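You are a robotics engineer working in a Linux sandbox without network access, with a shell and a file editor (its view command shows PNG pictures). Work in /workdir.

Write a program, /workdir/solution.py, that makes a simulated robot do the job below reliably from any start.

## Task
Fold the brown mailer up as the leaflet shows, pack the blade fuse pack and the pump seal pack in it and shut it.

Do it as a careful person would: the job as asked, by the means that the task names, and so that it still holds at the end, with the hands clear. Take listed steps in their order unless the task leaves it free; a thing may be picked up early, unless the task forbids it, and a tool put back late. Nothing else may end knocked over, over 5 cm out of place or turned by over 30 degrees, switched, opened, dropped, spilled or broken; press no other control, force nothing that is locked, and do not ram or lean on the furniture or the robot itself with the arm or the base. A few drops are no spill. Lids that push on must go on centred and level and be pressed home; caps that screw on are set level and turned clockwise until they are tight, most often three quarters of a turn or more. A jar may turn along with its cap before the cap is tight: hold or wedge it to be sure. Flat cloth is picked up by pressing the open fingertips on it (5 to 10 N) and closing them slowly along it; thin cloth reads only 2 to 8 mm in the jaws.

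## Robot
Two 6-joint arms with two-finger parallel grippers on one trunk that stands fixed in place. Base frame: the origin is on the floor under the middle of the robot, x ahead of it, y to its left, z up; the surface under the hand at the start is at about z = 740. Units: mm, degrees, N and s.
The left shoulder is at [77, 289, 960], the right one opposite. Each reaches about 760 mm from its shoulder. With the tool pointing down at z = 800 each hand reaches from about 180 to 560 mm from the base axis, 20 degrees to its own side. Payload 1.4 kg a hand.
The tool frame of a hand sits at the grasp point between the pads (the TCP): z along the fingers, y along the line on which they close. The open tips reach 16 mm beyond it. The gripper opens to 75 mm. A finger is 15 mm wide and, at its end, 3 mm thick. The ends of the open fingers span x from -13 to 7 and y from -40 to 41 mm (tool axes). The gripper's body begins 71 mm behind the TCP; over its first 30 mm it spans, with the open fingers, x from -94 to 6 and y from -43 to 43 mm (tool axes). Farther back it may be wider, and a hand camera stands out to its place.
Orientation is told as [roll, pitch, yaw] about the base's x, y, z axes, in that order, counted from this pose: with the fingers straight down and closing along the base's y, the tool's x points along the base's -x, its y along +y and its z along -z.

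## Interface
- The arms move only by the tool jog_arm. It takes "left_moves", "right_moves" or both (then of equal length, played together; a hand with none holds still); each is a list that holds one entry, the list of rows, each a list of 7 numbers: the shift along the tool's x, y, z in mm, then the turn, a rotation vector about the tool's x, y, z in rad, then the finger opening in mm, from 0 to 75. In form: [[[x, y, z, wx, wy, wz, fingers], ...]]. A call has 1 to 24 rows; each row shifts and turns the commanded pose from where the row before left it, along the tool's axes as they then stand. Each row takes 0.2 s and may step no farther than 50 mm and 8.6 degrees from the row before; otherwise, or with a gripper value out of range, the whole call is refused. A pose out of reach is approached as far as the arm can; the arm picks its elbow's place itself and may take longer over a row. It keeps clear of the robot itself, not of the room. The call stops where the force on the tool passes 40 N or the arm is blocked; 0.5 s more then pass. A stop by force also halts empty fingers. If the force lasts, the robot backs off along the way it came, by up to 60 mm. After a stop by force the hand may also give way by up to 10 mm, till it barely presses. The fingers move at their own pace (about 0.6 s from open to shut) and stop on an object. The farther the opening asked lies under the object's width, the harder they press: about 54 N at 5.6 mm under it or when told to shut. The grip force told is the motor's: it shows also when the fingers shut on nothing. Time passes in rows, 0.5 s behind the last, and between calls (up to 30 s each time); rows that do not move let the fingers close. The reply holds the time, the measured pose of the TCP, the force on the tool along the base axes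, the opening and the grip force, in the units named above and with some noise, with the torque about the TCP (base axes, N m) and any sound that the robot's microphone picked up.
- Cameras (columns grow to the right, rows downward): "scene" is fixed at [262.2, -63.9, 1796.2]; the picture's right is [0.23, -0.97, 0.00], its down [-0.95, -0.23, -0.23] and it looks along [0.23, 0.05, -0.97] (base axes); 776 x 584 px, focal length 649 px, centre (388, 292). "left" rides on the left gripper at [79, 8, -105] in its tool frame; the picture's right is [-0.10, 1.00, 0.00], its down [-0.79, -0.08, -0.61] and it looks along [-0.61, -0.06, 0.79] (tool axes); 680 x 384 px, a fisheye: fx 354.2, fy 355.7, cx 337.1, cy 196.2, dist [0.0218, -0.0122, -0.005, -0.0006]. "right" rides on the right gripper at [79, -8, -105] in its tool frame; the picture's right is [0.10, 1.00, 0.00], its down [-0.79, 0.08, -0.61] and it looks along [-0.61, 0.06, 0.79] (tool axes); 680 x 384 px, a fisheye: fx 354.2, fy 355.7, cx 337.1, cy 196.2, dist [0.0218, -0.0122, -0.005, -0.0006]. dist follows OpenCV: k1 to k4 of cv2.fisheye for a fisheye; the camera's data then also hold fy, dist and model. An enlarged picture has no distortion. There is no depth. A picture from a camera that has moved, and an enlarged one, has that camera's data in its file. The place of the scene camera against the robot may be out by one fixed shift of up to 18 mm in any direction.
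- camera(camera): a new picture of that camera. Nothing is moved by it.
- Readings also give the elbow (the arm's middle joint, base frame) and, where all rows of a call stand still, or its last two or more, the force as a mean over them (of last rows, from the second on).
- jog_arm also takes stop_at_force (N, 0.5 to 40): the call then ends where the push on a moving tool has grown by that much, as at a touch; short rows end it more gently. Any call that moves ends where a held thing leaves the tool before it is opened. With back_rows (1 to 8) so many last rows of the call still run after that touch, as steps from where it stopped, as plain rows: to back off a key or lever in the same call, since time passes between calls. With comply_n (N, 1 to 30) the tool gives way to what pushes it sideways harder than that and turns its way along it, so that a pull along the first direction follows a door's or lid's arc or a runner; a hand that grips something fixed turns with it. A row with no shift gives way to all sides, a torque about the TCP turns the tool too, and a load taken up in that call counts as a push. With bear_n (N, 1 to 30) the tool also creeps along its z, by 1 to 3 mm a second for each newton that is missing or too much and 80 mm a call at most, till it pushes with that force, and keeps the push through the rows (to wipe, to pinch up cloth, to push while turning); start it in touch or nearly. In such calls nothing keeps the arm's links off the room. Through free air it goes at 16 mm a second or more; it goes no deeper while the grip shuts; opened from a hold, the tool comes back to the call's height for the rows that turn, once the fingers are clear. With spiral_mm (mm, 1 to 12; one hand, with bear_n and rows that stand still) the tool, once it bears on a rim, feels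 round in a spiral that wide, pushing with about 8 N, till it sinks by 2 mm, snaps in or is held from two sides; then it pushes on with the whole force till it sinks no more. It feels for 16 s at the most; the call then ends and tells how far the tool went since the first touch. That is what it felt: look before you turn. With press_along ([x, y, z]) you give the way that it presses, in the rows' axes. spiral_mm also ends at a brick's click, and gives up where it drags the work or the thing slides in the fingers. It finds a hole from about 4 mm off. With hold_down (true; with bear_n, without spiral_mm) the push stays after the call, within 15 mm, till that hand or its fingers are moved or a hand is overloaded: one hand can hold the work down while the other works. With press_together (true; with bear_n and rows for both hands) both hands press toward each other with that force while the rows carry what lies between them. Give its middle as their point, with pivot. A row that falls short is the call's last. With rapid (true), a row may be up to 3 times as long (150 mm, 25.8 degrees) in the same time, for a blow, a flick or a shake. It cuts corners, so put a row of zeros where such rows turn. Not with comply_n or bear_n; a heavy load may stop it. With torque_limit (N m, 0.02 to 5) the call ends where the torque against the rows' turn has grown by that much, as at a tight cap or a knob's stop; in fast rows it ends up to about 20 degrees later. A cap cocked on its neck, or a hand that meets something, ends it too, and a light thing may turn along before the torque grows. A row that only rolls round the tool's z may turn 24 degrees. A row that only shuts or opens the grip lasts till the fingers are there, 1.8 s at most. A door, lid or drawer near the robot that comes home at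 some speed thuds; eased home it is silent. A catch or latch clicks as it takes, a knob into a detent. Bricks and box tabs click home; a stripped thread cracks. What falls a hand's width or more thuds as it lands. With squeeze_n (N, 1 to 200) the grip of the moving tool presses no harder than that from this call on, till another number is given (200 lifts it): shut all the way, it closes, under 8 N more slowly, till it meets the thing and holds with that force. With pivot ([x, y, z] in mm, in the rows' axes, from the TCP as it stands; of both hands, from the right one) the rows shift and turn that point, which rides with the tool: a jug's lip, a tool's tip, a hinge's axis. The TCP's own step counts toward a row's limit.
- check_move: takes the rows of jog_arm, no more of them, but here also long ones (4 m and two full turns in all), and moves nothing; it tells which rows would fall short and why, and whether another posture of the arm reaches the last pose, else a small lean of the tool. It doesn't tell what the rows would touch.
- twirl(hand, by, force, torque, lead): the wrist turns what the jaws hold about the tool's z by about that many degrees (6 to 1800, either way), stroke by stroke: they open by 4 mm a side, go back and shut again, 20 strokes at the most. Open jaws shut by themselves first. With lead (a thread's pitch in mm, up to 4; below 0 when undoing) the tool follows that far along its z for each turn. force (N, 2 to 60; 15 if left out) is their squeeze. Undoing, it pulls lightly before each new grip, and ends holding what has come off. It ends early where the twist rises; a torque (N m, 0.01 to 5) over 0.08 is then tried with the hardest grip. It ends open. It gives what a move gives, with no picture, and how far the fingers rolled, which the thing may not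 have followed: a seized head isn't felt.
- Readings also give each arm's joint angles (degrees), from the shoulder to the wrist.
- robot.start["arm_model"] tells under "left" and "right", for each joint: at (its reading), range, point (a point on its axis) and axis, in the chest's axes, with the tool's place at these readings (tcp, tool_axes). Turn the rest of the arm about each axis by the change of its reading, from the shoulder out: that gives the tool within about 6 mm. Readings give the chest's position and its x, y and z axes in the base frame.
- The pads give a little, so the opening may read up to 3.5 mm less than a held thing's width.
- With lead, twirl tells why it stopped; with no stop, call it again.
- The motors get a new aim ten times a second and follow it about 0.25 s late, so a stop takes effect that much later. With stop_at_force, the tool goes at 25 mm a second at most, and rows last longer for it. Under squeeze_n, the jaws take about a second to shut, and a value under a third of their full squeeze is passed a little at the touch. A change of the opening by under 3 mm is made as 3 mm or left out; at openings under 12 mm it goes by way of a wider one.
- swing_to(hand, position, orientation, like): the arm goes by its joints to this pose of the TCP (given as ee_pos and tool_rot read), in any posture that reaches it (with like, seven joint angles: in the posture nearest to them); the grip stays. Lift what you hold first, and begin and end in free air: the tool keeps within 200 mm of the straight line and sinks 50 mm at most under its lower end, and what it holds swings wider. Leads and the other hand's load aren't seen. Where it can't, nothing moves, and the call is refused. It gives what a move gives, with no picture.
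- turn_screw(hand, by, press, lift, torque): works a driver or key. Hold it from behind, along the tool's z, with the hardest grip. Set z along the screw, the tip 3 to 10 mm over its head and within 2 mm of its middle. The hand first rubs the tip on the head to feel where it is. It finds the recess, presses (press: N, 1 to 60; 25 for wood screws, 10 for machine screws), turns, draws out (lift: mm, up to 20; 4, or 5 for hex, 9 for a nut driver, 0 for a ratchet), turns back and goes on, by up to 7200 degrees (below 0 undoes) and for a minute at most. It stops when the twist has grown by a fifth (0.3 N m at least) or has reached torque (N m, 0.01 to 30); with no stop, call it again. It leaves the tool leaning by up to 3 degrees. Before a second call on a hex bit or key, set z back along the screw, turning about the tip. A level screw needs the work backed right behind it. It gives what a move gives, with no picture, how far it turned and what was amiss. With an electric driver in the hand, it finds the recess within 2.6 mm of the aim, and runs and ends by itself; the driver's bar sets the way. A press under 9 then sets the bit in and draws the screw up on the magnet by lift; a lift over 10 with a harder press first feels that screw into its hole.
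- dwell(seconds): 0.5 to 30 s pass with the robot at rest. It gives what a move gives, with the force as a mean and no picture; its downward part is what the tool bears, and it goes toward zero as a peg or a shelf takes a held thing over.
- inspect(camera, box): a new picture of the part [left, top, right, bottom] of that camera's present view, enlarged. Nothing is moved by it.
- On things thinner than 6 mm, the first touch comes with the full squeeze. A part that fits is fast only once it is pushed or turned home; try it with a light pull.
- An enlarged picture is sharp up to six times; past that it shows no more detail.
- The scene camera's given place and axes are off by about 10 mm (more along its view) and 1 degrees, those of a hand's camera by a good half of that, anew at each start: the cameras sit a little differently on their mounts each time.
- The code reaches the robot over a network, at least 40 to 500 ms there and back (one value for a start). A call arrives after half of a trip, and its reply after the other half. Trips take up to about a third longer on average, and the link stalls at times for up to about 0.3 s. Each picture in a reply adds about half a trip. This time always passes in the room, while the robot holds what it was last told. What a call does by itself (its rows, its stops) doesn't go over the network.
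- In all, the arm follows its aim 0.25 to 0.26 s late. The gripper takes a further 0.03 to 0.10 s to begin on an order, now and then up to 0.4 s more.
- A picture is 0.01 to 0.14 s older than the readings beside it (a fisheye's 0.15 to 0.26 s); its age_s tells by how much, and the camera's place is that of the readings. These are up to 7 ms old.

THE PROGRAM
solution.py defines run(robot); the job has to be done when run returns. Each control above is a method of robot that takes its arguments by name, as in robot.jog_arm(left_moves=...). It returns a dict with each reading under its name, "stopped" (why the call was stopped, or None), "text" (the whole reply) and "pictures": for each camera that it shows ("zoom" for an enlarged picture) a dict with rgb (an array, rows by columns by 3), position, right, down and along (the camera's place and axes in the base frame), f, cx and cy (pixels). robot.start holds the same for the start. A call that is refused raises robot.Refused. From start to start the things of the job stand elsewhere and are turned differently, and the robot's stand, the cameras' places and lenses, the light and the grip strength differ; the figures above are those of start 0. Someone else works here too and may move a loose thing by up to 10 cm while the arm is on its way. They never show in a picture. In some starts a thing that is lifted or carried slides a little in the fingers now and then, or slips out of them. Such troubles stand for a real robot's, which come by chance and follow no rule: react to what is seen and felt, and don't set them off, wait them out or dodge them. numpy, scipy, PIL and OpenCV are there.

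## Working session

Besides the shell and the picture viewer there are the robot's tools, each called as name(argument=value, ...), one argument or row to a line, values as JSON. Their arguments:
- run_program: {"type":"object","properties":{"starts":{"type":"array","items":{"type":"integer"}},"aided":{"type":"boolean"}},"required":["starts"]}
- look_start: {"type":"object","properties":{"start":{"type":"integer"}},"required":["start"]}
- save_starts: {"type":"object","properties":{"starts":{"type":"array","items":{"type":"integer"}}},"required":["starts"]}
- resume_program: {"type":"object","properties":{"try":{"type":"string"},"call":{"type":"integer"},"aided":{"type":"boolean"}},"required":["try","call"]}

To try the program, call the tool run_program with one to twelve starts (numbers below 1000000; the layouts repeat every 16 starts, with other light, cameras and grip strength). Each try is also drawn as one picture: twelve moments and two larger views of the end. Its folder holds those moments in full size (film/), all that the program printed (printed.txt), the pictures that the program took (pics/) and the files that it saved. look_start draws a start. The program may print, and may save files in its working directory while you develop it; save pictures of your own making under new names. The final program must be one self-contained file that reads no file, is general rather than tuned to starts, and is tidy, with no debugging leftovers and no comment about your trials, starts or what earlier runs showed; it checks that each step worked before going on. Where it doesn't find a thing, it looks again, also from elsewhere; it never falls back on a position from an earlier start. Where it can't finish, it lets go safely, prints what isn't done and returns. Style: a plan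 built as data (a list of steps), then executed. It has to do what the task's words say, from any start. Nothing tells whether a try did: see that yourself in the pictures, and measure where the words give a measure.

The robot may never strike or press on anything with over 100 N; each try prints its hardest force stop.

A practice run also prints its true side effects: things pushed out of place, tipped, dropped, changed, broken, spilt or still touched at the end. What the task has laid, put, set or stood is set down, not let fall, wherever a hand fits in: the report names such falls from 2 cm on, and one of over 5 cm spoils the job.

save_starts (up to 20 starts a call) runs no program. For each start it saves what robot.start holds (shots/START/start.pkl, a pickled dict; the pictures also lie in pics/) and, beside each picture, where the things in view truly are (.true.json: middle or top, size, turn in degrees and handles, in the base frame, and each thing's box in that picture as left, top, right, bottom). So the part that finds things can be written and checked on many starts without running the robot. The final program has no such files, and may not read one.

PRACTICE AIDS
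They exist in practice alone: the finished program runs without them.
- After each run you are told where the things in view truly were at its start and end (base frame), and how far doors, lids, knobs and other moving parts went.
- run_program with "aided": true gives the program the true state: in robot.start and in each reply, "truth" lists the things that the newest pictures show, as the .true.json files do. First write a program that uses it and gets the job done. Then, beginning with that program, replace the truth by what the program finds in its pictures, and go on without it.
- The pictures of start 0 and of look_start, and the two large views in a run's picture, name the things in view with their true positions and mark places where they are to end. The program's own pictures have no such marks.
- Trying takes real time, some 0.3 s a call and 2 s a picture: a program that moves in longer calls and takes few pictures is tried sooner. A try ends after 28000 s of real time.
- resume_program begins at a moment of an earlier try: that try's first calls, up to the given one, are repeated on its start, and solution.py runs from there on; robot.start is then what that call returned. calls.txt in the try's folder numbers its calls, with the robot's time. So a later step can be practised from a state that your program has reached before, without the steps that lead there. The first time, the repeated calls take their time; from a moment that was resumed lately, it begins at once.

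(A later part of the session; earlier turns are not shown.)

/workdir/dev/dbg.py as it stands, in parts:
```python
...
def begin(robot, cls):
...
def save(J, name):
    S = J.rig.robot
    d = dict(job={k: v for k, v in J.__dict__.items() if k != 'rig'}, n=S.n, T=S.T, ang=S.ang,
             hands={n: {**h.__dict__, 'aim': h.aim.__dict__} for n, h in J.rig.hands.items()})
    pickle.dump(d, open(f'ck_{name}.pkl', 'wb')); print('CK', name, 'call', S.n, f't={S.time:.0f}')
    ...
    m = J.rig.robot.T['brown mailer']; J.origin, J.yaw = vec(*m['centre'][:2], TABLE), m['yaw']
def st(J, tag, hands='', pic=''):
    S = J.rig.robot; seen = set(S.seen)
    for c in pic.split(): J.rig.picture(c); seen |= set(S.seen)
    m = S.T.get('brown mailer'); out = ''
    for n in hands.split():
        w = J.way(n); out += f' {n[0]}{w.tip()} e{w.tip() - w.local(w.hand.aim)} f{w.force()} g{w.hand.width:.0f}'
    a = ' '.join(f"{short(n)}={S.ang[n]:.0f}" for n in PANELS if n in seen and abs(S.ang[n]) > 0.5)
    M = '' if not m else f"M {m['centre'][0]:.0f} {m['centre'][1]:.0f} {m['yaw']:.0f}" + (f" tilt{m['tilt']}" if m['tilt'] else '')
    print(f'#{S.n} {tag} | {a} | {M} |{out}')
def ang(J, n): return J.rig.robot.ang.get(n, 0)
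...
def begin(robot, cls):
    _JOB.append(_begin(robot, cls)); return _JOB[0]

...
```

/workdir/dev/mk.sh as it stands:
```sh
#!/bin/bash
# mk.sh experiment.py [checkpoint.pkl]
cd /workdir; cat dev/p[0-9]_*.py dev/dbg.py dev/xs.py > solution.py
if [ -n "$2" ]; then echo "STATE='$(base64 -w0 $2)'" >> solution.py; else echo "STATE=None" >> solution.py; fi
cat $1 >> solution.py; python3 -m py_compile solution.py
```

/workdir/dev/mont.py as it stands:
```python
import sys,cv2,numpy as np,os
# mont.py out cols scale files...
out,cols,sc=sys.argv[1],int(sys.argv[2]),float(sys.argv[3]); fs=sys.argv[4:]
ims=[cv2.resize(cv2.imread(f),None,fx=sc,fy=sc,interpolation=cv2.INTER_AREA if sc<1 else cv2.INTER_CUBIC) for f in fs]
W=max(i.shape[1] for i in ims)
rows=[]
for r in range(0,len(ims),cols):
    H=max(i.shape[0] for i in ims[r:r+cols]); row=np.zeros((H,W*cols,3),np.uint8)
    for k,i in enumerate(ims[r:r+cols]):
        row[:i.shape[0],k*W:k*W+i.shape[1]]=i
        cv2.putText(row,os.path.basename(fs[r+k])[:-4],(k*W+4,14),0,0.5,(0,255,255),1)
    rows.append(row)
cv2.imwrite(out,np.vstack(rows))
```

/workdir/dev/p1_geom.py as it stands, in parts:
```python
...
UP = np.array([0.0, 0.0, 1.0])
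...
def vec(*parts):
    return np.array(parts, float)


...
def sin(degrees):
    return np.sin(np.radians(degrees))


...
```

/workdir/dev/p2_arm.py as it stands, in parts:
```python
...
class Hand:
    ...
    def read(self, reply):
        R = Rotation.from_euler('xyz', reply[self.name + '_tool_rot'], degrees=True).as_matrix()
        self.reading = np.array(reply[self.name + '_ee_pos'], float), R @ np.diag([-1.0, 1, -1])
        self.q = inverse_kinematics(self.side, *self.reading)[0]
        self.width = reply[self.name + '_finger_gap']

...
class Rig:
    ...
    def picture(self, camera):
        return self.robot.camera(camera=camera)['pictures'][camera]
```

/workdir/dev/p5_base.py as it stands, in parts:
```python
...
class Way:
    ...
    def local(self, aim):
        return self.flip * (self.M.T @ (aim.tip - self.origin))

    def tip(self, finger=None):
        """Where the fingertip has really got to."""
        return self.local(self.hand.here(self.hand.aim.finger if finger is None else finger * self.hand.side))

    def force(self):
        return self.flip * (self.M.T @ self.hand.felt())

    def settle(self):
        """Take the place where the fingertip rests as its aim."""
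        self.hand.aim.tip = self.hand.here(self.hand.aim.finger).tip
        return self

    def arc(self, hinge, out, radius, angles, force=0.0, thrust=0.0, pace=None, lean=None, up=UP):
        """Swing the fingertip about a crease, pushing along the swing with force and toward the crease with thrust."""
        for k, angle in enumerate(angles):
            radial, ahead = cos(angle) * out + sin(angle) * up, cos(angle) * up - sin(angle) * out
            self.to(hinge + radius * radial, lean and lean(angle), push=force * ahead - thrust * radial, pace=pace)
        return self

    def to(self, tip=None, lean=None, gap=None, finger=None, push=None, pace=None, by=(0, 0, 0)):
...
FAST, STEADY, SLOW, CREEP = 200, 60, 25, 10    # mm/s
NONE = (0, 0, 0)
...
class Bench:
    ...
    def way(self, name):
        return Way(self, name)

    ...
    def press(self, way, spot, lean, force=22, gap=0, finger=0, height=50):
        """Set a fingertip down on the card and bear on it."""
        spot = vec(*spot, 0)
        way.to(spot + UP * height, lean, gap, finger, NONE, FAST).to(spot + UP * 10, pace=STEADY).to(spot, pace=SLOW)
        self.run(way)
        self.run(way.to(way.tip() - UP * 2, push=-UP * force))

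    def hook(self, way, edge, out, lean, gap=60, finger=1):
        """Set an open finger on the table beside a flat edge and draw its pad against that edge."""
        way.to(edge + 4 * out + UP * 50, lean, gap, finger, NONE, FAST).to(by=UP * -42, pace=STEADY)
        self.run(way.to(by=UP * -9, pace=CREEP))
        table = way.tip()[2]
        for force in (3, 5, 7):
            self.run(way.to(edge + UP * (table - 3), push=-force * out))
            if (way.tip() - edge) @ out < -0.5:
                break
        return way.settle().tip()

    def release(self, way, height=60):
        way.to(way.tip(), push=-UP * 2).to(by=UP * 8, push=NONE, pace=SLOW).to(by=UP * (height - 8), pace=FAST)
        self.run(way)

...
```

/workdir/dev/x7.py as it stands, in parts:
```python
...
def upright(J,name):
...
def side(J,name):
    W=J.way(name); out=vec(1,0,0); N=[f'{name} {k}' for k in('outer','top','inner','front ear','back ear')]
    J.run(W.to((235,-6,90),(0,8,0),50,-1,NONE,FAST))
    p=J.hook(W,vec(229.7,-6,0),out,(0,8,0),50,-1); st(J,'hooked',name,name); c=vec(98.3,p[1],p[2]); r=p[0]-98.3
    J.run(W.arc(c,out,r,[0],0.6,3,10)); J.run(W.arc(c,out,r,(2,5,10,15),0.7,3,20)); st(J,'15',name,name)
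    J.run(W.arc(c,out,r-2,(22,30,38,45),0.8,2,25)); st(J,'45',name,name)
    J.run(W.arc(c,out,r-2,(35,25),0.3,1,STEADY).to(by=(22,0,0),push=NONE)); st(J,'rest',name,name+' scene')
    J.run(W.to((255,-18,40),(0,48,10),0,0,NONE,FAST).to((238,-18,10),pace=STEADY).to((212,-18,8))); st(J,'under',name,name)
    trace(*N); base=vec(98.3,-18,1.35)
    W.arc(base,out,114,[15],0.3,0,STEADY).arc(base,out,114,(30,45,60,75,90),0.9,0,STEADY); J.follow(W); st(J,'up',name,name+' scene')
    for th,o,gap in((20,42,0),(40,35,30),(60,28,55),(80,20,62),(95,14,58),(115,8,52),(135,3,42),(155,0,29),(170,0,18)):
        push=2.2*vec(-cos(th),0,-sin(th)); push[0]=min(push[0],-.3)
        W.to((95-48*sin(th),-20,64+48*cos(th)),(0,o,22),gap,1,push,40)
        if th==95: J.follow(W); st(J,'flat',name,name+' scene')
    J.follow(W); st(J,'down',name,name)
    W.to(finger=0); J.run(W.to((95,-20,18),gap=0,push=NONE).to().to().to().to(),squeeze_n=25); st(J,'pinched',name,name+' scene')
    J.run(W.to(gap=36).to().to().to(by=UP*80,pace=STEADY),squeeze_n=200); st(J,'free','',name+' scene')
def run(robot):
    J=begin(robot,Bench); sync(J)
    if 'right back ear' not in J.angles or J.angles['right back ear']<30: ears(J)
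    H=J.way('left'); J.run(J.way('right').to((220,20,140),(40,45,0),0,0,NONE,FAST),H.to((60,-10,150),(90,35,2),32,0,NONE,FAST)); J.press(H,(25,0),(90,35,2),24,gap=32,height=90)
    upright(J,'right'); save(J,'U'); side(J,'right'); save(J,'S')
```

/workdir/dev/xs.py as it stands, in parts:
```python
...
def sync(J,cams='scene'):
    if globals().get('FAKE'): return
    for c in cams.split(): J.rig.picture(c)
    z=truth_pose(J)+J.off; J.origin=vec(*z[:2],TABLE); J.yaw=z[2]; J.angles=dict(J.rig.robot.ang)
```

```bash
cd /workdir && head -32 runs/034_start14/printed.txt; ls runs/034_start14/pics | grep png | tr '\n' ' '
```

```text
#146 back top | F=84 B=73 eFL=-1 eBL=-1 eFR=-1 eBR=151 wR=2 | M 359 -19 -92 | r[66.5 39.9 18. ] e[0.2 3.6 1.4] f[-0.4  1.   0.2] g0
#150 free | eFL=-1 eBL=-1 eFR=-1 eBR=89 wR=2 | M 360 -19 -92 |
  !! ear:802 right chest 5  wp2 body
#164 front top | F=76 B=73 eFL=-1 eBL=-1 eFR=150 eBR=89 | M 360 -19 -92 | r[ 66.1 -37.5  17.7] e[-0.2 -1.1  1.2] f[-0.8 -0.7 -0. ] g0
#168 free | eFL=-1 eBL=-1 eFR=89 eBR=89 wR=2 | M 360 -19 -92 |
#185 back top | F=76 B=56 eFL=-1 eBL=135 oL=-1 eFR=89 eBR=89 oR=1 | M 360 -18 -92 tilt2 | l[64.9 41.2 18.3] e[-1.4  4.9  1.7] f[-0.3  0.8  1. ] g0
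#189 free | eFL=-1 eBL=82 eFR=89 eBR=89 wR=1 | M 361 -19 -92 |
#203 front top | F=77 B=62 eFL=156 eBL=82 eFR=89 eBR=89 | M 361 -19 -92 | l[ 65.6 -39.5  15.7] e[-0.7 -3.2 -0.9] f[-0.2 -1.1  0.5] g0
#207 free | eFL=92 eBL=82 eFR=89 eBR=89 wR=1 | M 361 -19 -92 |
CK E call 208 t=523
    [114. 120. 121.] e [ 2. -1. -3.] x [-0.2  0.   0.3] 66 7 1 g0
    [113.  90. 132.] e [ 1. -1. -2.] x [-0.2  0.1  0.4] 77 7 1 g0
    [113.  76. 136.] e [ 1.  9. -0.] x [-0.3 -0.6  0.4] 82 4 10 g0
    [114.  65. 137.] e [ 2. 10.  1.] x [-0.2 -0.7  0.2] 83 3 15 g0
#217 B up | F=77 B=83 lid=3 tk=-4 eFL=92 eBL=82 eFR=89 eBR=89 wR=15 | M 358 -19 -94 |
  !! upright:820 hands 14  wp0 R finger L body
    [ 59. -71.  50.] e [-1.  2.  0.] x [ 0.  -0.2 -0. ] 84 g0
    [ 60. -61.  51.] e [ 0.  2. -1.] x [ 0.  -0.4  0. ] 92 g0
    [ 61. -61.  50.] e [ 1. -3. -1.] x [-0.1 -0.1  0.1] 92 g0
#223 F up | F=92 B=82 lid=4 eFL=92 eBL=82 eFR=89 eBR=89 | M 358 -19 -94 |
CK U call 224 t=552
#230 hooked | F=85 B=82 lid=4 eFL=92 eBL=82 eFR=89 eBR=89 | M 358 -19 -94 | r[228.4  -7.2   1. ] e[0. 0. 0.] f[-6.9  0.2 -3.9] g51
#233 15 | F=85 B=82 lid=4 eFL=92 eBL=82 eFR=89 eBR=89 oR=8 tR=7 iR=6 | M 358 -19 -94 | r[224.7  -6.7  35.6] e[0.7 0.5 0.8] f[-3.3 -0.  -1.3] g50
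#235 45 | F=85 B=81 eFL=92 eBL=82 eFR=89 eBR=89 wR=2 oR=1 tR=-1 | M 360 -17 -93 | r[183.6  -4.5  91.9] e[-5.3  2.7  0.2] f[-1.  -0.2 -0.2] g50
#238 rest | F=85 B=76 lid=6 eFL=92 eBL=82 eFR=89 eBR=89 oR=1 tR=-1 | M 360 -17 -93 | r[235.1 -10.5  56. ] e[-1.3 -3.2  0.8] f[ 0.4  0.3 -1.5] g50
#240 under | F=85 B=76 lid=6 eFL=92 eBL=82 eFR=89 eBR=89 oR=1 tR=-1 | M 360 -17 -93 | r[212.8 -22.5   7. ] e[ 0.8 -4.5 -1. ] f[-0.9  1.1 -0.2] g0
    [209. -20.  32.] e [ 1. -2.  1.] x [-0.1  0.1 -0.1] 1 -1 -0 89 89 g0
    [196. -20.  60.] e [-1. -2.  1.] x [-0.   0.3 -0.2] 1 -1 -0 89 89 g0
    [177. -19.  85.] e [-2. -1.  3.] x [ 0.2  0.3 -0.5] 1 -1 -0 89 89 g0
    [154. -17. 104.] e [-2.  1.  4.] x [ 0.3  0.2 -0.8] 1 -1 -0 89 89 g0
    [128. -18. 113.] e [-0.  0.  2.] x [ 0.3  0.2 -1. ] 1 -1 -0 89 89 g0
    [ 98. -20. 115.] e [ 0. -2. -0.] x [ 0.3  0.4 -1. ] 1 -1 -0 89 89 g0
166_scene.png 167_scene.png 184_right.png 188_right.png 189_scene.png 204_right.png 208_right.png 209_scene.png 227_left.png 231_left.png 232_scene.png 246_left.png 250_left.png 251_scene.png 261_right.png 268_right.png 275_right.png 278_right.png 280_right.png 282_right.png 283_scene.png 285_right.png 292_right.png 293_scene.png 299_right.png 300_scene.png 305_right.png 307_right.png 308_scene.png 310_right.png 311_scene.png 
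```

```bash
cd /workdir/runs/034_start14/pics && python3 ../../../dev/mont.py /tmp/m.png 2 1 261_right.png 275_right.png 278_right.png 280_right.png 299_right.png 310_right.png
```

```text
(no output)
```

View /tmp/m.png

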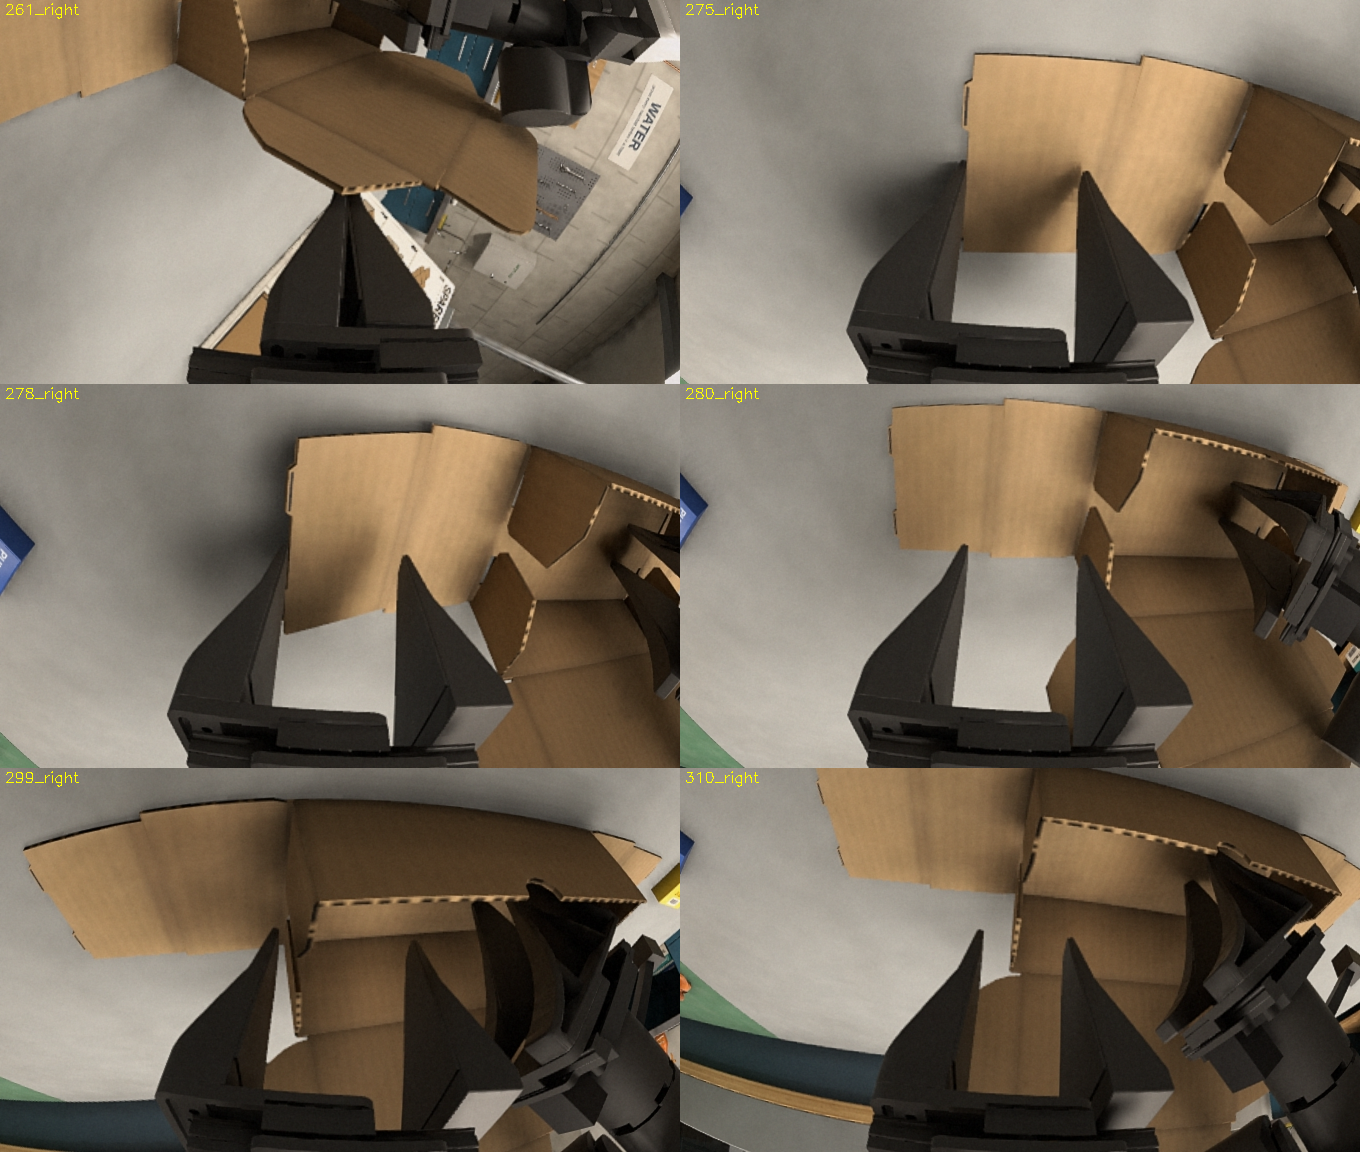

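```bash
cd /workdir && python3 - <<'EOF'
s=open('dev/x7.py').read()
s=s.replace("""J.run(W.arc(c,out,r,[0],0.6,3,10)); J.run(W.arc(c,out,r,(2,5,10,15),0.7,3,20)); st(J,'15',name,name)
    J.run(W.arc(c,out,r-2,(22,30,38,45),0.8,2,25)); st(J,'45',name,name)
    J.run(W.arc(c,out,r-2,(35,25),0.3,1,STEADY).to(by=(22,0,0),push=NONE))""","""lean=lambda a:(0,min(10+1.5*a,55),0)
    J.run(W.arc(c,out,r,[0],0.6,3,10)); J.run(W.arc(c,out,r,(2,5,10,15),0.7,3,20,lean)); st(J,'15',name,name)
    J.run(W.arc(c,out,r-1,(20,25),0.8,2.5,25,lean)); st(J,'25',name,name); J.run(W.arc(c,out,r-2,(32,39),0.8,2.5,25,lean)); st(J,'39',name,name)
    J.run(W.arc(c,out,r-2,(30,22),0.3,1.5,STEADY).to(by=(22,0,0),push=NONE))""").replace("(0,8,0)","(0,10,0)")
i=s.index('def run(robot)')
s=s[:i]+'''def run(robot):
    J=begin(robot,Bench); sync(J); H=J.way('left')
    J.run(J.way('right').to((220,20,140),(40,45,0),0,0,NONE,FAST),H.to((200,0,90),(90,43,0),64,0,NONE,FAST)); J.press(H,(180,0),(90,43,0),24,gap=64)
    upright(J,'right'); J.release(H,120); J.run(H.to((60,-5,150),(90,35,9),32,0,NONE,FAST)); J.press(H,(25,8),(90,35,9),24,gap=32,height=90); st(J,'held','left','left scene')
    save(J,'U'); side(J,'right'); save(J,'S')
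'''
open('dev/x7.py','w').write(s)
EOF
dev/mk.sh dev/x7.py runs/034_start14/ck_E.pkl; python3 dev/fake.py 14 | grep '!!'
```

```text
(no output)
```

resume_program(
  try="034_start14",
  call=208,
  aided=true,
)

```text
start 14: the program ran to its end; ended at 616 s after 65 calls; force stops 0; side effects: spares box is still touched; picture: runs/035_start14/film.png
truly, at the start (base frame, mm): brown mailer middle [311.0, -129.0, 741.0], turned -95.0 degrees; blade fuse pack middle [353.0, 301.0, 749.0], turned 80.0 degrees; brown mailer inside top [315.0, -129.0, 743.0], turned -95.0 degrees; pump seal pack middle [346.0, -446.0, 749.0], turned -57.0 degrees; brown mailer right wall top middle [297.0, -293.0, 741.0], turned to 0.0 degrees (shut 90.0, open 0.0); brown mailer right outer wall middle [300.0, -258.0, 741.0], turned to -0.0 degrees (shut 90.0, open 0.0); brown mailer right inner wall middle [295.0, -327.0, 741.0], turned to 0.0 degrees (shut 90.0, open 0.0); brown mailer right front ear middle [215.0, -241.0, 741.0], turned to -0.0 degrees (shut 90.0, open 0.0); brown mailer right back ear middle [387.0, -255.0, 741.0], turned to 0.0 degrees (shut 90.0, open 0.0); brown mailer front wall middle [224.0, -121.0, 741.0], turned to 0.0 degrees (shut 90.0, open 0.0); brown mailer back wall middle [399.0, -136.0, 741.0], turned to -0.0 degrees (shut 90.0, open 0.0); brown mailer right lid wing middle [476.0, -253.0, 741.0], turned to 0.0 degrees (shut 90.0, open 0.0); brown mailer lid middle [485.0, -143.0, 741.0], turned to -0.0 degrees (shut 90.0, open 0.0); brown mailer left front ear middle [235.0, -2.0, 741.0], turned to -0.0 degrees (shut 90.0, open 0.0); brown mailer left outer wall middle [322.0, 1.0, 741.0], turned to -0.0 degrees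 (shut 90.0, open 0.0); brown mailer left back ear middle [407.0, -16.0, 741.0], turned to 0.0 degrees (shut 90.0, open 0.0)
truly, at the end (base frame, mm): brown mailer middle [365.0, -23.0, 741.0], turned -92.0 degrees; blade fuse pack middle [353.0, 301.0, 749.0], turned 80.0 degrees; brown mailer inside top [369.0, -24.0, 743.0], turned -92.0 degrees; pump seal pack middle [346.0, -446.0, 749.0], turned -57.0 degrees; brown mailer left front ear middle [334.0, 72.0, 774.0], turned to 91.9 degrees (shut 90.0, open 0.0); brown mailer back wall middle [426.0, -26.0, 773.0], turned to 81.4 degrees (shut 90.0, open 0.0); brown mailer front wall middle [305.0, -21.0, 773.0], turned to 83.6 degrees (shut 90.0, open 0.0); brown mailer left back ear middle [405.0, 74.0, 775.0], turned to 81.8 degrees (shut 90.0, open 0.0); brown mailer right front ear middle [327.0, -118.0, 774.0], turned to 88.7 degrees (shut 90.0, open 0.0); brown mailer left outer wall middle [370.0, 106.0, 742.0], turned to 0.0 degrees (shut 90.0, open 0.0); brown mailer right lid wing middle [428.0, -136.0, 859.0], turned to 1.4 degrees (shut 90.0, open 0.0); brown mailer right back ear middle [398.0, -120.0, 775.0], turned to 89.0 degrees (shut 90.0, open 0.0); brown mailer lid middle [433.0, -26.0, 859.0], turned to 6.9 degrees (shut 90.0, open 0.0); brown mailer right outer wall middle [361.0, -153.0, 742.0], turned to 0.0 degrees (shut 90.0, open 0.0); brown mailer left wall top middle [371.0, 141.0, 742.0], turned to -0.2 degrees (shut 90.0, open 0.0); brown mailer right wall top middle [359.0, -188.0, 742.0], turned to -0.3 degrees (shut 90.0, open 0.0)
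truly, parts that move: brown mailer right wall top turns from 90 (shut) to 0 (open) degrees: 0 at the start, -0.4 to 0.5 on the way, -0.3 at the end; brown mailer right outer wall turns from 90 (shut) to 0 (open) degrees: -0 at the start, -0 to 2.5 on the way, 0 at the end; brown mailer right inner wall turns from 90 (shut) to 0 (open) degrees: 0 at the start, -0.1 to 0.6 on the way, 0.3 at the end; brown mailer right front ear turns from 90 (shut) to 0 (open) degrees: -0 at the start, -1.1 to 150.7 on the way, 88.7 at the end; brown mailer right back ear turns from 90 (shut) to 0 (open) degrees: 0 at the start, -1 to 150.7 on the way, 89 at the end; brown mailer front wall turns from 90 (shut) to 0 (open) degrees: 0 at the start, 0 to 92.2 on the way, 83.6 at the end; brown mailer back wall turns from 90 (shut) to 0 (open) degrees: -0 at the start, -0 to 82.9 on the way, 81.4 at the end; brown mailer right lid wing turns from 90 (shut) to 0 (open) degrees: 0 at the start, 0 to 1.5 on the way, 1.4 at the end
2 eFR=89 eBR=89 | M 365 -24 -92 | r[221.1  -3.9   4.1] e[0. 0. 0.] f[-1.6  0.2 -1.7] g50
#238 15 | F=85 B=81 lid=7 eFL=92 eBL=82 eFR=89 eBR=89 wR=1 | M 365 -24 -92 | r[208.5  -5.2  38.5] e[-8.4 -1.3  2.6] f[-1.1  0.2 -0.5] g49
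#240 25 | F=85 B=81 lid=7 eFL=92 eBL=82 eFR=89 eBR=89 wR=1 | M 365 -24 -92 | r[203.6  -4.2  57.8] e[-5.1 -0.3  2.2] f[-0.8 -0.   0.1] g49
#242 39 | F=85 B=81 lid=7 eFL=92 eBL=82 eFR=89 eBR=89 wR=1 | M 365 -24 -92 | r[188.2  -7.4  81.1] e[-4.  -3.5  0.9] f[-0.4  0.3  0. ] g49
#245 rest | F=85 B=81 lid=7 eFL=92 eBL=82 eFR=89 eBR=89 | M 365 -24 -92 | r[234.   -1.1  48.8] e[ 1.7  2.8 -0.5] f[-1.6 -0.8 -1.8] g49
#247 under | F=85 B=81 lid=7 eFL=92 eBL=82 eFR=89 eBR=89 | M 365 -24 -92 | r[210.1 -21.5  10.7] e[-1.9 -3.5  2.7] f[-0.3  0.5 -1. ] g0
    [207. -20.  33.] e [-2. -2.  2.] x [ 0.2  0.1 -0.2] 0 -0 0 89 89 g0
    [195. -18.  61.] e [-2. -0.  3.] x [ 0.3  0.2 -0.4] 0 -0 0 89 89 g0
    [178. -18.  85.] e [-1.  0.  3.] x [ 0.4  0.1 -0.7] 0 -0 0 89 89 g0
    [154. -18. 102.] e [-2.  0.  2.] x [ 0.6  0.1 -0.9] 0 -0 0 89 89 g0
    [127. -20. 111.] e [-0. -2.  0.] x [ 0.6  0.3 -0.9] 0 -0 0 89 89 g0
    [100. -21. 114.] e [ 1. -3. -1.] x [ 0.5  0.5 -0.8] 0 -0 0 89 89 g0
#255 up | F=85 B=81 lid=7 eFL=92 eBL=82 eFR=89 eBR=89 wR=1 | M 365 -24 -92 | r[ 99.6 -20.9 114.2] e[ 1.3 -2.9 -1.2] f[-1.4  1.  -1.1] g0
    [ 73. -29. 113.] e [-6. -9.  3.] x [ 0.5  0.8 -0.3] 0 -0 0 89 89 g0
    [ 63. -21.  98.] e [-1. -1. -3.] x [ 0.6  0.9 -0.1] 0 -0 0 89 89 g30
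    [ 54. -19.  86.] e [ 1.  1. -2.] x [0.5 0.8 0.1] 0 -0 0 87 89 g55
    [ 54. -22.  66.] e [ 6. -2. -7.] x [-0.1  0.9  0.7] 0 -0 0 88 89 g62
    [ 48. -17.  57.] e [ 1.  3. -2.] x [-0.2  0.7  0.9] 0 -0 0 89 89 g58
#262 flat | F=85 B=81 lid=7 eFL=92 eBL=82 eFR=89 eBR=89 wR=1 | M 365 -24 -92 | r[ 48.3 -17.5  57.3] e[ 1.2  2.5 -2.5] f[ 1.  -0.6  2.1] g58
    [ 55. -27.  38.] e [ 4. -7. -6.] x [-0.3  0.7  0.5] 0 -0 0 89 89 g52
    [ 58. -19.  29.] e [-3.  1. -1.] x [-0.1  0.6  0.6] 0 -0 0 92 89 g42
    [ 71. -17.  22.] e [-4.  3.  1.] x [0.3 0.3 0.5] 0 -0 0 94 89 g29
    [ 88. -20.  16.] e [ 1. -0. -1.] x [0.1 0.3 0.6] 0 -0 0 89 89 g18
#267 down | F=84 B=81 lid=7 eFL=92 eBL=82 eFR=89 eBR=89 | M 365 -24 -92 | r[ 88.1 -20.2  16. ] e[ 1.4 -0.2 -0.8] f[-0.2  0.3  0.4] g18
#270 pinched | F=84 B=81 lid=7 eFL=92 eBL=82 eFR=90 eBR=89 | M 365 -23 -92 | r[ 99.3 -20.3  18.7] e[ 4.3 -0.3  0.7] f[-1.   0.4 -2. ] g2
#273 free | F=84 B=81 lid=7 eFL=92 eBL=82 eFR=89 eBR=89 wR=1 | M 365 -23 -92 |
CK S call 273 t=615
```

```bash
cd /workdir && head -14 runs/035_start14/printed.txt; cd runs/035_start14/pics;  ls | grep png | tr '\n' ' '; f=$(ls *_right.png | head -4); python3 ../../../dev/mont.py /tmp/m.png 2 1 $f
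```

```text
    [113. 119. 120.] e [ 1. -1. -4.] x [-0.1  0.1  0.3] 65 7 1 g0
    [112.  91. 132.] e [ 0. -0. -1.] x [-0.2  0.1  0.4] 76 7 1 g0
    [112.  66. 136.] e [-0. -2. -0.] x [-0.1  0.2  0.5] 76 7 1 g0
    [112.  55. 137.] e [ 0. -1.  1.] x [-0.2  0.3  0.4] 76 7 1 g0
#218 B up | lid=7 eFL=92 eBL=82 eFR=89 eBR=89 wR=1 | M 362 -20 -92 |
    [ 59. -70.  51.] e [-1.  3.  1.] x [ 0.1 -0.3 -0.1] 82 g0
    [ 61. -60.  51.] e [ 1.  3. -0.] x [ 0.  -0.6 -0.1] 90 g0
    [ 61. -58.  51.] e [ 1.  0. -1.] x [-0.  -0.6 -0. ] 92 g0
#224 F up | F=92 B=83 eFL=92 eBL=82 eFR=89 eBR=89 wR=1 | M 362 -20 -92 |
#231 held | F=85 B=81 lid=7 eFL=92 eBL=82 eFR=89 eBR=89 wR=1 | M 365 -24 -92 | l[26.2  1.   3.6] e[ 3.4 -6.7 -3.6] f[ -0.9   0.8 -23.7] g32
CK U call 231 t=562
#235 hooked | F=85 B=81 lid=7 eFL=92 eBL=82 eFR=89 eBR=89 | M 365 -24 -92 | r[221.1  -3.9   4.1] e[0. 0. 0.] f[-1.6  0.2 -1.7] g50
#238 15 | F=85 B=81 lid=7 eFL=92 eBL=82 eFR=89 eBR=89 wR=1 | M 365 -24 -92 | r[208.5  -5.2  38.5] e[-8.4 -1.3  2.6] f[-1.1  0.2 -0.5] g49
#240 25 | F=85 B=81 lid=7 eFL=92 eBL=82 eFR=89 eBR=89 wR=1 | M 365 -24 -92 | r[203.6  -4.2  57.8] e[-5.1 -0.3  2.2] f[-0.8 -0.   0.1] g49
255_scene.png 264_right.png 270_right.png 277_left.png 278_scene.png 282_right.png 285_right.png 287_right.png 289_right.png 291_right.png 292_scene.png 294_right.png 301_right.png 302_scene.png 308_right.png 309_scene.png 314_right.png 316_right.png 317_scene.png 319_right.png 320_scene.png 
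```

View /tmp/m.png

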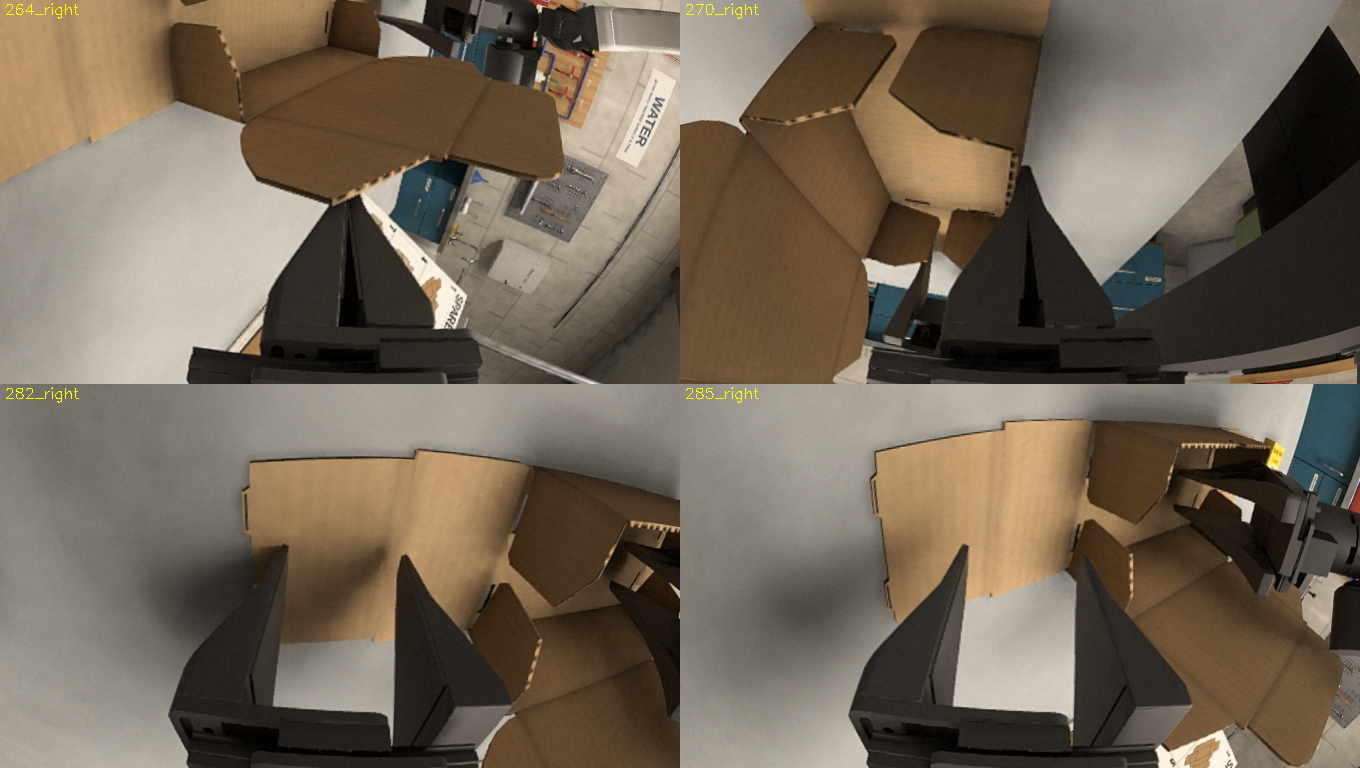

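```bash
cd /workdir && python3 - <<'EOF'
s=open('dev/x7.py').read()
i=s.index('def run(robot)')
s=s[:i]+'''def run(robot):
    J=begin(robot,Bench); sync(J); side(J,'right'); save(J,'S')
'''
open('dev/x7.py','w').write(s)
s=open('dev/p5_base.py').read()
s=s.replace("edge + 4 * out + UP * 50","edge + 5 * out + UP * 50")
open('dev/p5_base.py','w').write(s)
s=open('dev/dbg.py').read()
s=s.replace("""if n in seen and abs(S.ang[n]) > 0.5)""","""if n in seen and abs(S.ang[n] - _LAST.get(n, 0)) > 1.5); _LAST.update({n: S.ang[n] for n in seen if abs(S.ang[n] - _LAST.get(n, 0)) > 1.5})""").replace("def st(J","_LAST = {}\ndef st(J")
open('dev/dbg.py','w').write(s)
EOF
dev/mk.sh dev/x7.py runs/035_start14/ck_U.pkl; python3 dev/fake.py 14 | grep '!!'
```

```text
(no output)
```

resume_program(
  try="035_start14",
  call=231,
  aided=true,
)

```text
start 14: the program ran to its end; ended at 619 s after 44 calls; force stops 0; side effects: spares box is still touched; picture: runs/036_start14/film.png
truly, at the start (base frame, mm): brown mailer middle [311.0, -129.0, 741.0], turned -95.0 degrees; blade fuse pack middle [353.0, 301.0, 749.0], turned 80.0 degrees; brown mailer inside top [315.0, -129.0, 743.0], turned -95.0 degrees; pump seal pack middle [346.0, -446.0, 749.0], turned -57.0 degrees; brown mailer right wall top middle [297.0, -293.0, 741.0], turned to 0.0 degrees (shut 90.0, open 0.0); brown mailer right outer wall middle [300.0, -258.0, 741.0], turned to -0.0 degrees (shut 90.0, open 0.0); brown mailer right inner wall middle [295.0, -327.0, 741.0], turned to 0.0 degrees (shut 90.0, open 0.0); brown mailer right front ear middle [215.0, -241.0, 741.0], turned to -0.0 degrees (shut 90.0, open 0.0); brown mailer right back ear middle [387.0, -255.0, 741.0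], turned to 0.0 degrees (shut 90.0, open 0.0); brown mailer front wall middle [224.0, -121.0, 741.0], turned to 0.0 degrees (shut 90.0, open 0.0); brown mailer back wall middle [399.0, -136.0, 741.0], turned to -0.0 degrees (shut 90.0, open 0.0); brown mailer right lid wing middle [476.0, -253.0, 741.0], turned to 0.0 degrees (shut 90.0, open 0.0); brown mailer lid middle [485.0, -143.0, 741.0], turned to -0.0 degrees (shut 90.0, open 0.0); brown mailer left front ear middle [235.0, -2.0, 741.0], turned to -0.0 degrees (shut 90.0, open 0.0); brown mailer left outer wall middle [322.0, 1.0, 741.0], turned to -0.0 degrees (shut 90.0, open 0.0); brown mailer left back ear middle [407.0, -16.0, 741.0], turned to 0.0 degrees (shut 90.0, open 0.0)
truly, at the end (base frame, mm): brown mailer middle [365.0, -23.0, 741.0], turned -92.0 degrees; blade fuse pack middle [353.0, 301.0, 749.0], turned 80.0 degrees; brown mailer inside top [369.0, -24.0, 743.0], turned -92.0 degrees; pump seal pack middle [346.0, -446.0, 749.0], turned -57.0 degrees; brown mailer left front ear middle [334.0, 72.0, 774.0], turned to 91.9 degrees (shut 90.0, open 0.0); brown mailer back wall middle [426.0, -26.0, 773.0], turned to 81.4 degrees (shut 90.0, open 0.0); brown mailer front wall middle [306.0, -21.0, 773.0], turned to 84.4 degrees (shut 90.0, open 0.0); brown mailer left back ear middle [405.0, 74.0, 775.0], turned to 81.8 degrees (shut 90.0, open 0.0); brown mailer right front ear middle [327.0, -118.0, 774.0], turned to 88.8 degrees (shut 90.0, open 0.0); brown mailer right lid wing middle [428.0, -136.0, 859.0], turned to 1.4 degrees (shut 90.0, open 0.0); brown mailer left outer wall middle [370.0, 106.0, 742.0], turned to 0.0 degrees (shut 90.0, open 0.0); brown mailer right back ear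 middle [398.0, -120.0, 775.0], turned to 89.0 degrees (shut 90.0, open 0.0); brown mailer right outer wall middle [361.0, -153.0, 742.0], turned to 0.1 degrees (shut 90.0, open 0.0); brown mailer lid middle [433.0, -26.0, 859.0], turned to 6.9 degrees (shut 90.0, open 0.0); brown mailer left wall top middle [371.0, 141.0, 742.0], turned to -0.2 degrees (shut 90.0, open 0.0); brown mailer right wall top middle [359.0, -188.0, 742.0], turned to 0.0 degrees (shut 90.0, open 0.0)
truly, parts that move: brown mailer right wall top turns from 90 (shut) to 0 (open) degrees: 0 at the start, -0.3 to 0.1 on the way, 0 at the end; brown mailer right outer wall turns from 90 (shut) to 0 (open) degrees: -0 at the start, -0 to 0.4 on the way, 0.1 at the end; brown mailer right inner wall turns from 90 (shut) to 0 (open) degrees: 0 at the start, 0 to 0.3 on the way, 0.2 at the end; brown mailer right front ear turns from 90 (shut) to 0 (open) degrees: -0 at the start, -0 to 89.9 on the way, 88.8 at the end; brown mailer right back ear turns from 90 (shut) to 0 (open) degrees: 0 at the start, 0 to 89 on the way, 89 at the end; brown mailer front wall turns from 90 (shut) to 0 (open) degrees: 0 at the start, 0 to 92.2 on the way, 84.4 at the end; brown mailer back wall turns from 90 (shut) to 0 (open) degrees: -0 at the start, -0 to 82.9 on the way, 81.4 at the end; brown mailer right lid wing turns from 90 (shut) to 0 (open) degrees: 0 at the start, 0 to 1.4 on the way, 1.4 at the end
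#237 hooked | F=85 B=81 lid=7 eFL=92 eBL=82 eFR=89 eBR=89 | M 365 -24 -92 | r[228.4  -7.1   1. ] e[0. 0. 0.] f[-5.   0.2 -3.5] g50
#240 15 |  | M 365 -24 -92 | r[218.3  -9.1  36.2] e[-5.6 -2.   1.5] f[-1.9 -0.  -0.9] g49
#242 25 |  | M 365 -24 -92 | r[210.2  -9.1  57.3] e[-5.1 -2.   1.7] f[-0.8  0.2  0.2] g49
#244 39 |  | M 365 -24 -92 | r[193.7 -12.9  81.1] e[-4.2 -5.8 -0.6] f[-0.4  0.4  0.1] g49
#247 rest |  | M 365 -24 -92 | r[240.4  -4.4  48.3] e[ 1.3  2.7 -0.7] f[-1.3 -0.8 -1.6] g49
#249 under |  | M 365 -24 -92 | r[208.9 -20.1   9.8] e[-3.1 -2.1  1.8] f[ 1.4 -0.2  0.4] g0
    [207. -19.  33.] e [-2. -1.  2.] x [ 0.2  0.1 -0.2] 0 0 0 89 89 g0
    [195. -18.  62.] e [-2. -0.  3.] x [ 0.3  0.1 -0.5] 0 0 0 89 89 g0
    [177. -19.  85.] e [-2. -1.  3.] x [ 0.5  0.2 -0.7] 0 0 0 89 89 g0
    [154. -18. 102.] e [-1.  0.  1.] x [ 0.6  0.2 -0.8] 0 0 0 89 89 g0
    [128. -20. 111.] e [ 0. -2. -0.] x [ 0.6  0.3 -0.8] 0 0 0 89 89 g0
    [ 98. -20. 114.] e [-0. -2. -1.] x [ 0.6  0.5 -0.7] 0 0 0 89 89 g0
#257 up |  | M 365 -24 -92 | r[ 98.  -19.8 114.4] e[-0.3 -1.8 -1. ] f[0.4 0.7 0.2] g0
    [ 73. -29. 112.] e [-5. -9.  2.] x [ 0.5  0.8 -0.2] 0 0 0 89 89 g0
    [ 62. -21. 100.] e [-3. -1. -1.] x [ 0.7  1.  -0.1] 0 0 0 89 89 g30
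    [ 56. -20.  82.] e [ 3. -0. -6.] x [0.5 1.  0.4] 0 0 0 89 89 g55
    [ 53. -19.  66.] e [ 5.  1. -6.] x [-0.   0.9  0.9] 0 0 0 89 89 g62
    [ 48. -17.  59.] e [ 1.  3. -1.] x [-0.1  0.6  1. ] 0 0 0 89 89 g58
#264 flat |  | M 365 -23 -92 | r[ 47.9 -16.8  58.6] e[ 0.7  3.2 -1.2] f[ 0.8 -0.5  1.6] g58
    [ 55. -27.  38.] e [ 3. -7. -6.] x [-0.3  0.6  0.5] 0 0 0 89 89 g52
    [ 58. -21.  29.] e [-3. -1. -1.] x [0.  0.7 0.6] 0 0 0 89 89 g42
    [ 71. -17.  21.] e [-4.  3.  0.] x [0.3 0.4 0.5] 0 0 0 89 89 g29
    [ 88. -19.  17.] e [1. 1. 1.] x [0.2 0.3 0.5] 0 0 0 89 89 g18
#269 down |  | M 365 -23 -92 | r[ 87.9 -18.8  17.4] e[1.2 1.2 0.6] f[-0.4  0.5 -0.6] g18
#272 pinched |  | M 365 -23 -92 | r[ 94.8 -20.4  19. ] e[-0.2 -0.4  1. ] f[-0.3  0.5 -1.7] g2
#275 free |  | M 365 -23 -92 |
CK S call 275 t=618
```

```bash
cd /workdir && cat > dev/x8.py <<'EOF'
def trial(J,name,l0,k,P,angles,finger=-1,gap=50,roll=0,v=-6):
    W=J.way(name); out=vec(1,0,0); N=[f'{name} {k}' for k in('outer','top','inner')]; lean=lambda a:(roll,l0+k*a,0); edge=vec(229.7,v,0)
    W.to(edge+6*out+UP*25,lean(0),gap,finger,NONE,FAST).to(by=UP*-17,pace=STEADY); J.run(W.to(by=UP*-9,pace=CREEP)); table=W.tip()[2]
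    for f in (3,6): J.run(W.to(edge+UP*(table-2),push=-f*out))
    p=W.settle().tip(); f=W.force(); c=vec(98.3,p[1],p[2]); r=p[0]-98.3; s=f'l{l0} k{k} P{P} r{roll} tip{p[[0,2]]} f{f[[0,2]]}:'
    for a in angles:
        J.run(W.arc(c,out,r,[a],0.8*min(1,a/10),P,15,lean)); o,t,i=[ang(J,n) for n in N]; h=63*sin(o)+6.8*sin(o+t)+61.6*sin(o+t+i); q=W.tip()
        s+=f' [{q[2]-p[2]:.1f} {h-q[2]+p[2]:.1f} u{q[0]-W.local(W.hand.aim)[0]:.0f} f{W.force()[0]:.1f}]'
        if h<q[2]-p[2]-6: s+=' SLIP'; break
    else: J.run(W.arc(c,out,r,[a/2,2],0,P,25,lean))
    print(s); J.run(W.to(by=(14,0,0),push=NONE).to(by=UP*12,pace=STEADY)); print('   rest',*[f'{ang(J,n):.1f}' for n in N])
def run(robot):
    J=begin(robot,Bench); sync(J); J.run(J.way('right').to((240,-6,90),(0,8,0),50,-1,NONE,FAST)); J.rig.picture('right'); A=(0,1,2.5,5,8,12)
    for l0,k,P in((10,1.5,3),(10,0,3),(3,0,3),(20,0,3),(20,0,5),(3,1.5,5),(30,0,4)): trial(J,'right',l0,k,P,A)
    trial(J,'right',6,0,4,A,0,0,90); trial(J,'right',25,0,4,A,0,0,0); st(J,'end','','scene')
EOF
dev/mk.sh dev/x8.py runs/035_start14/ck_U.pkl; python3 dev/fake.py 14 | grep '!!'
```

```text
(no output)
```

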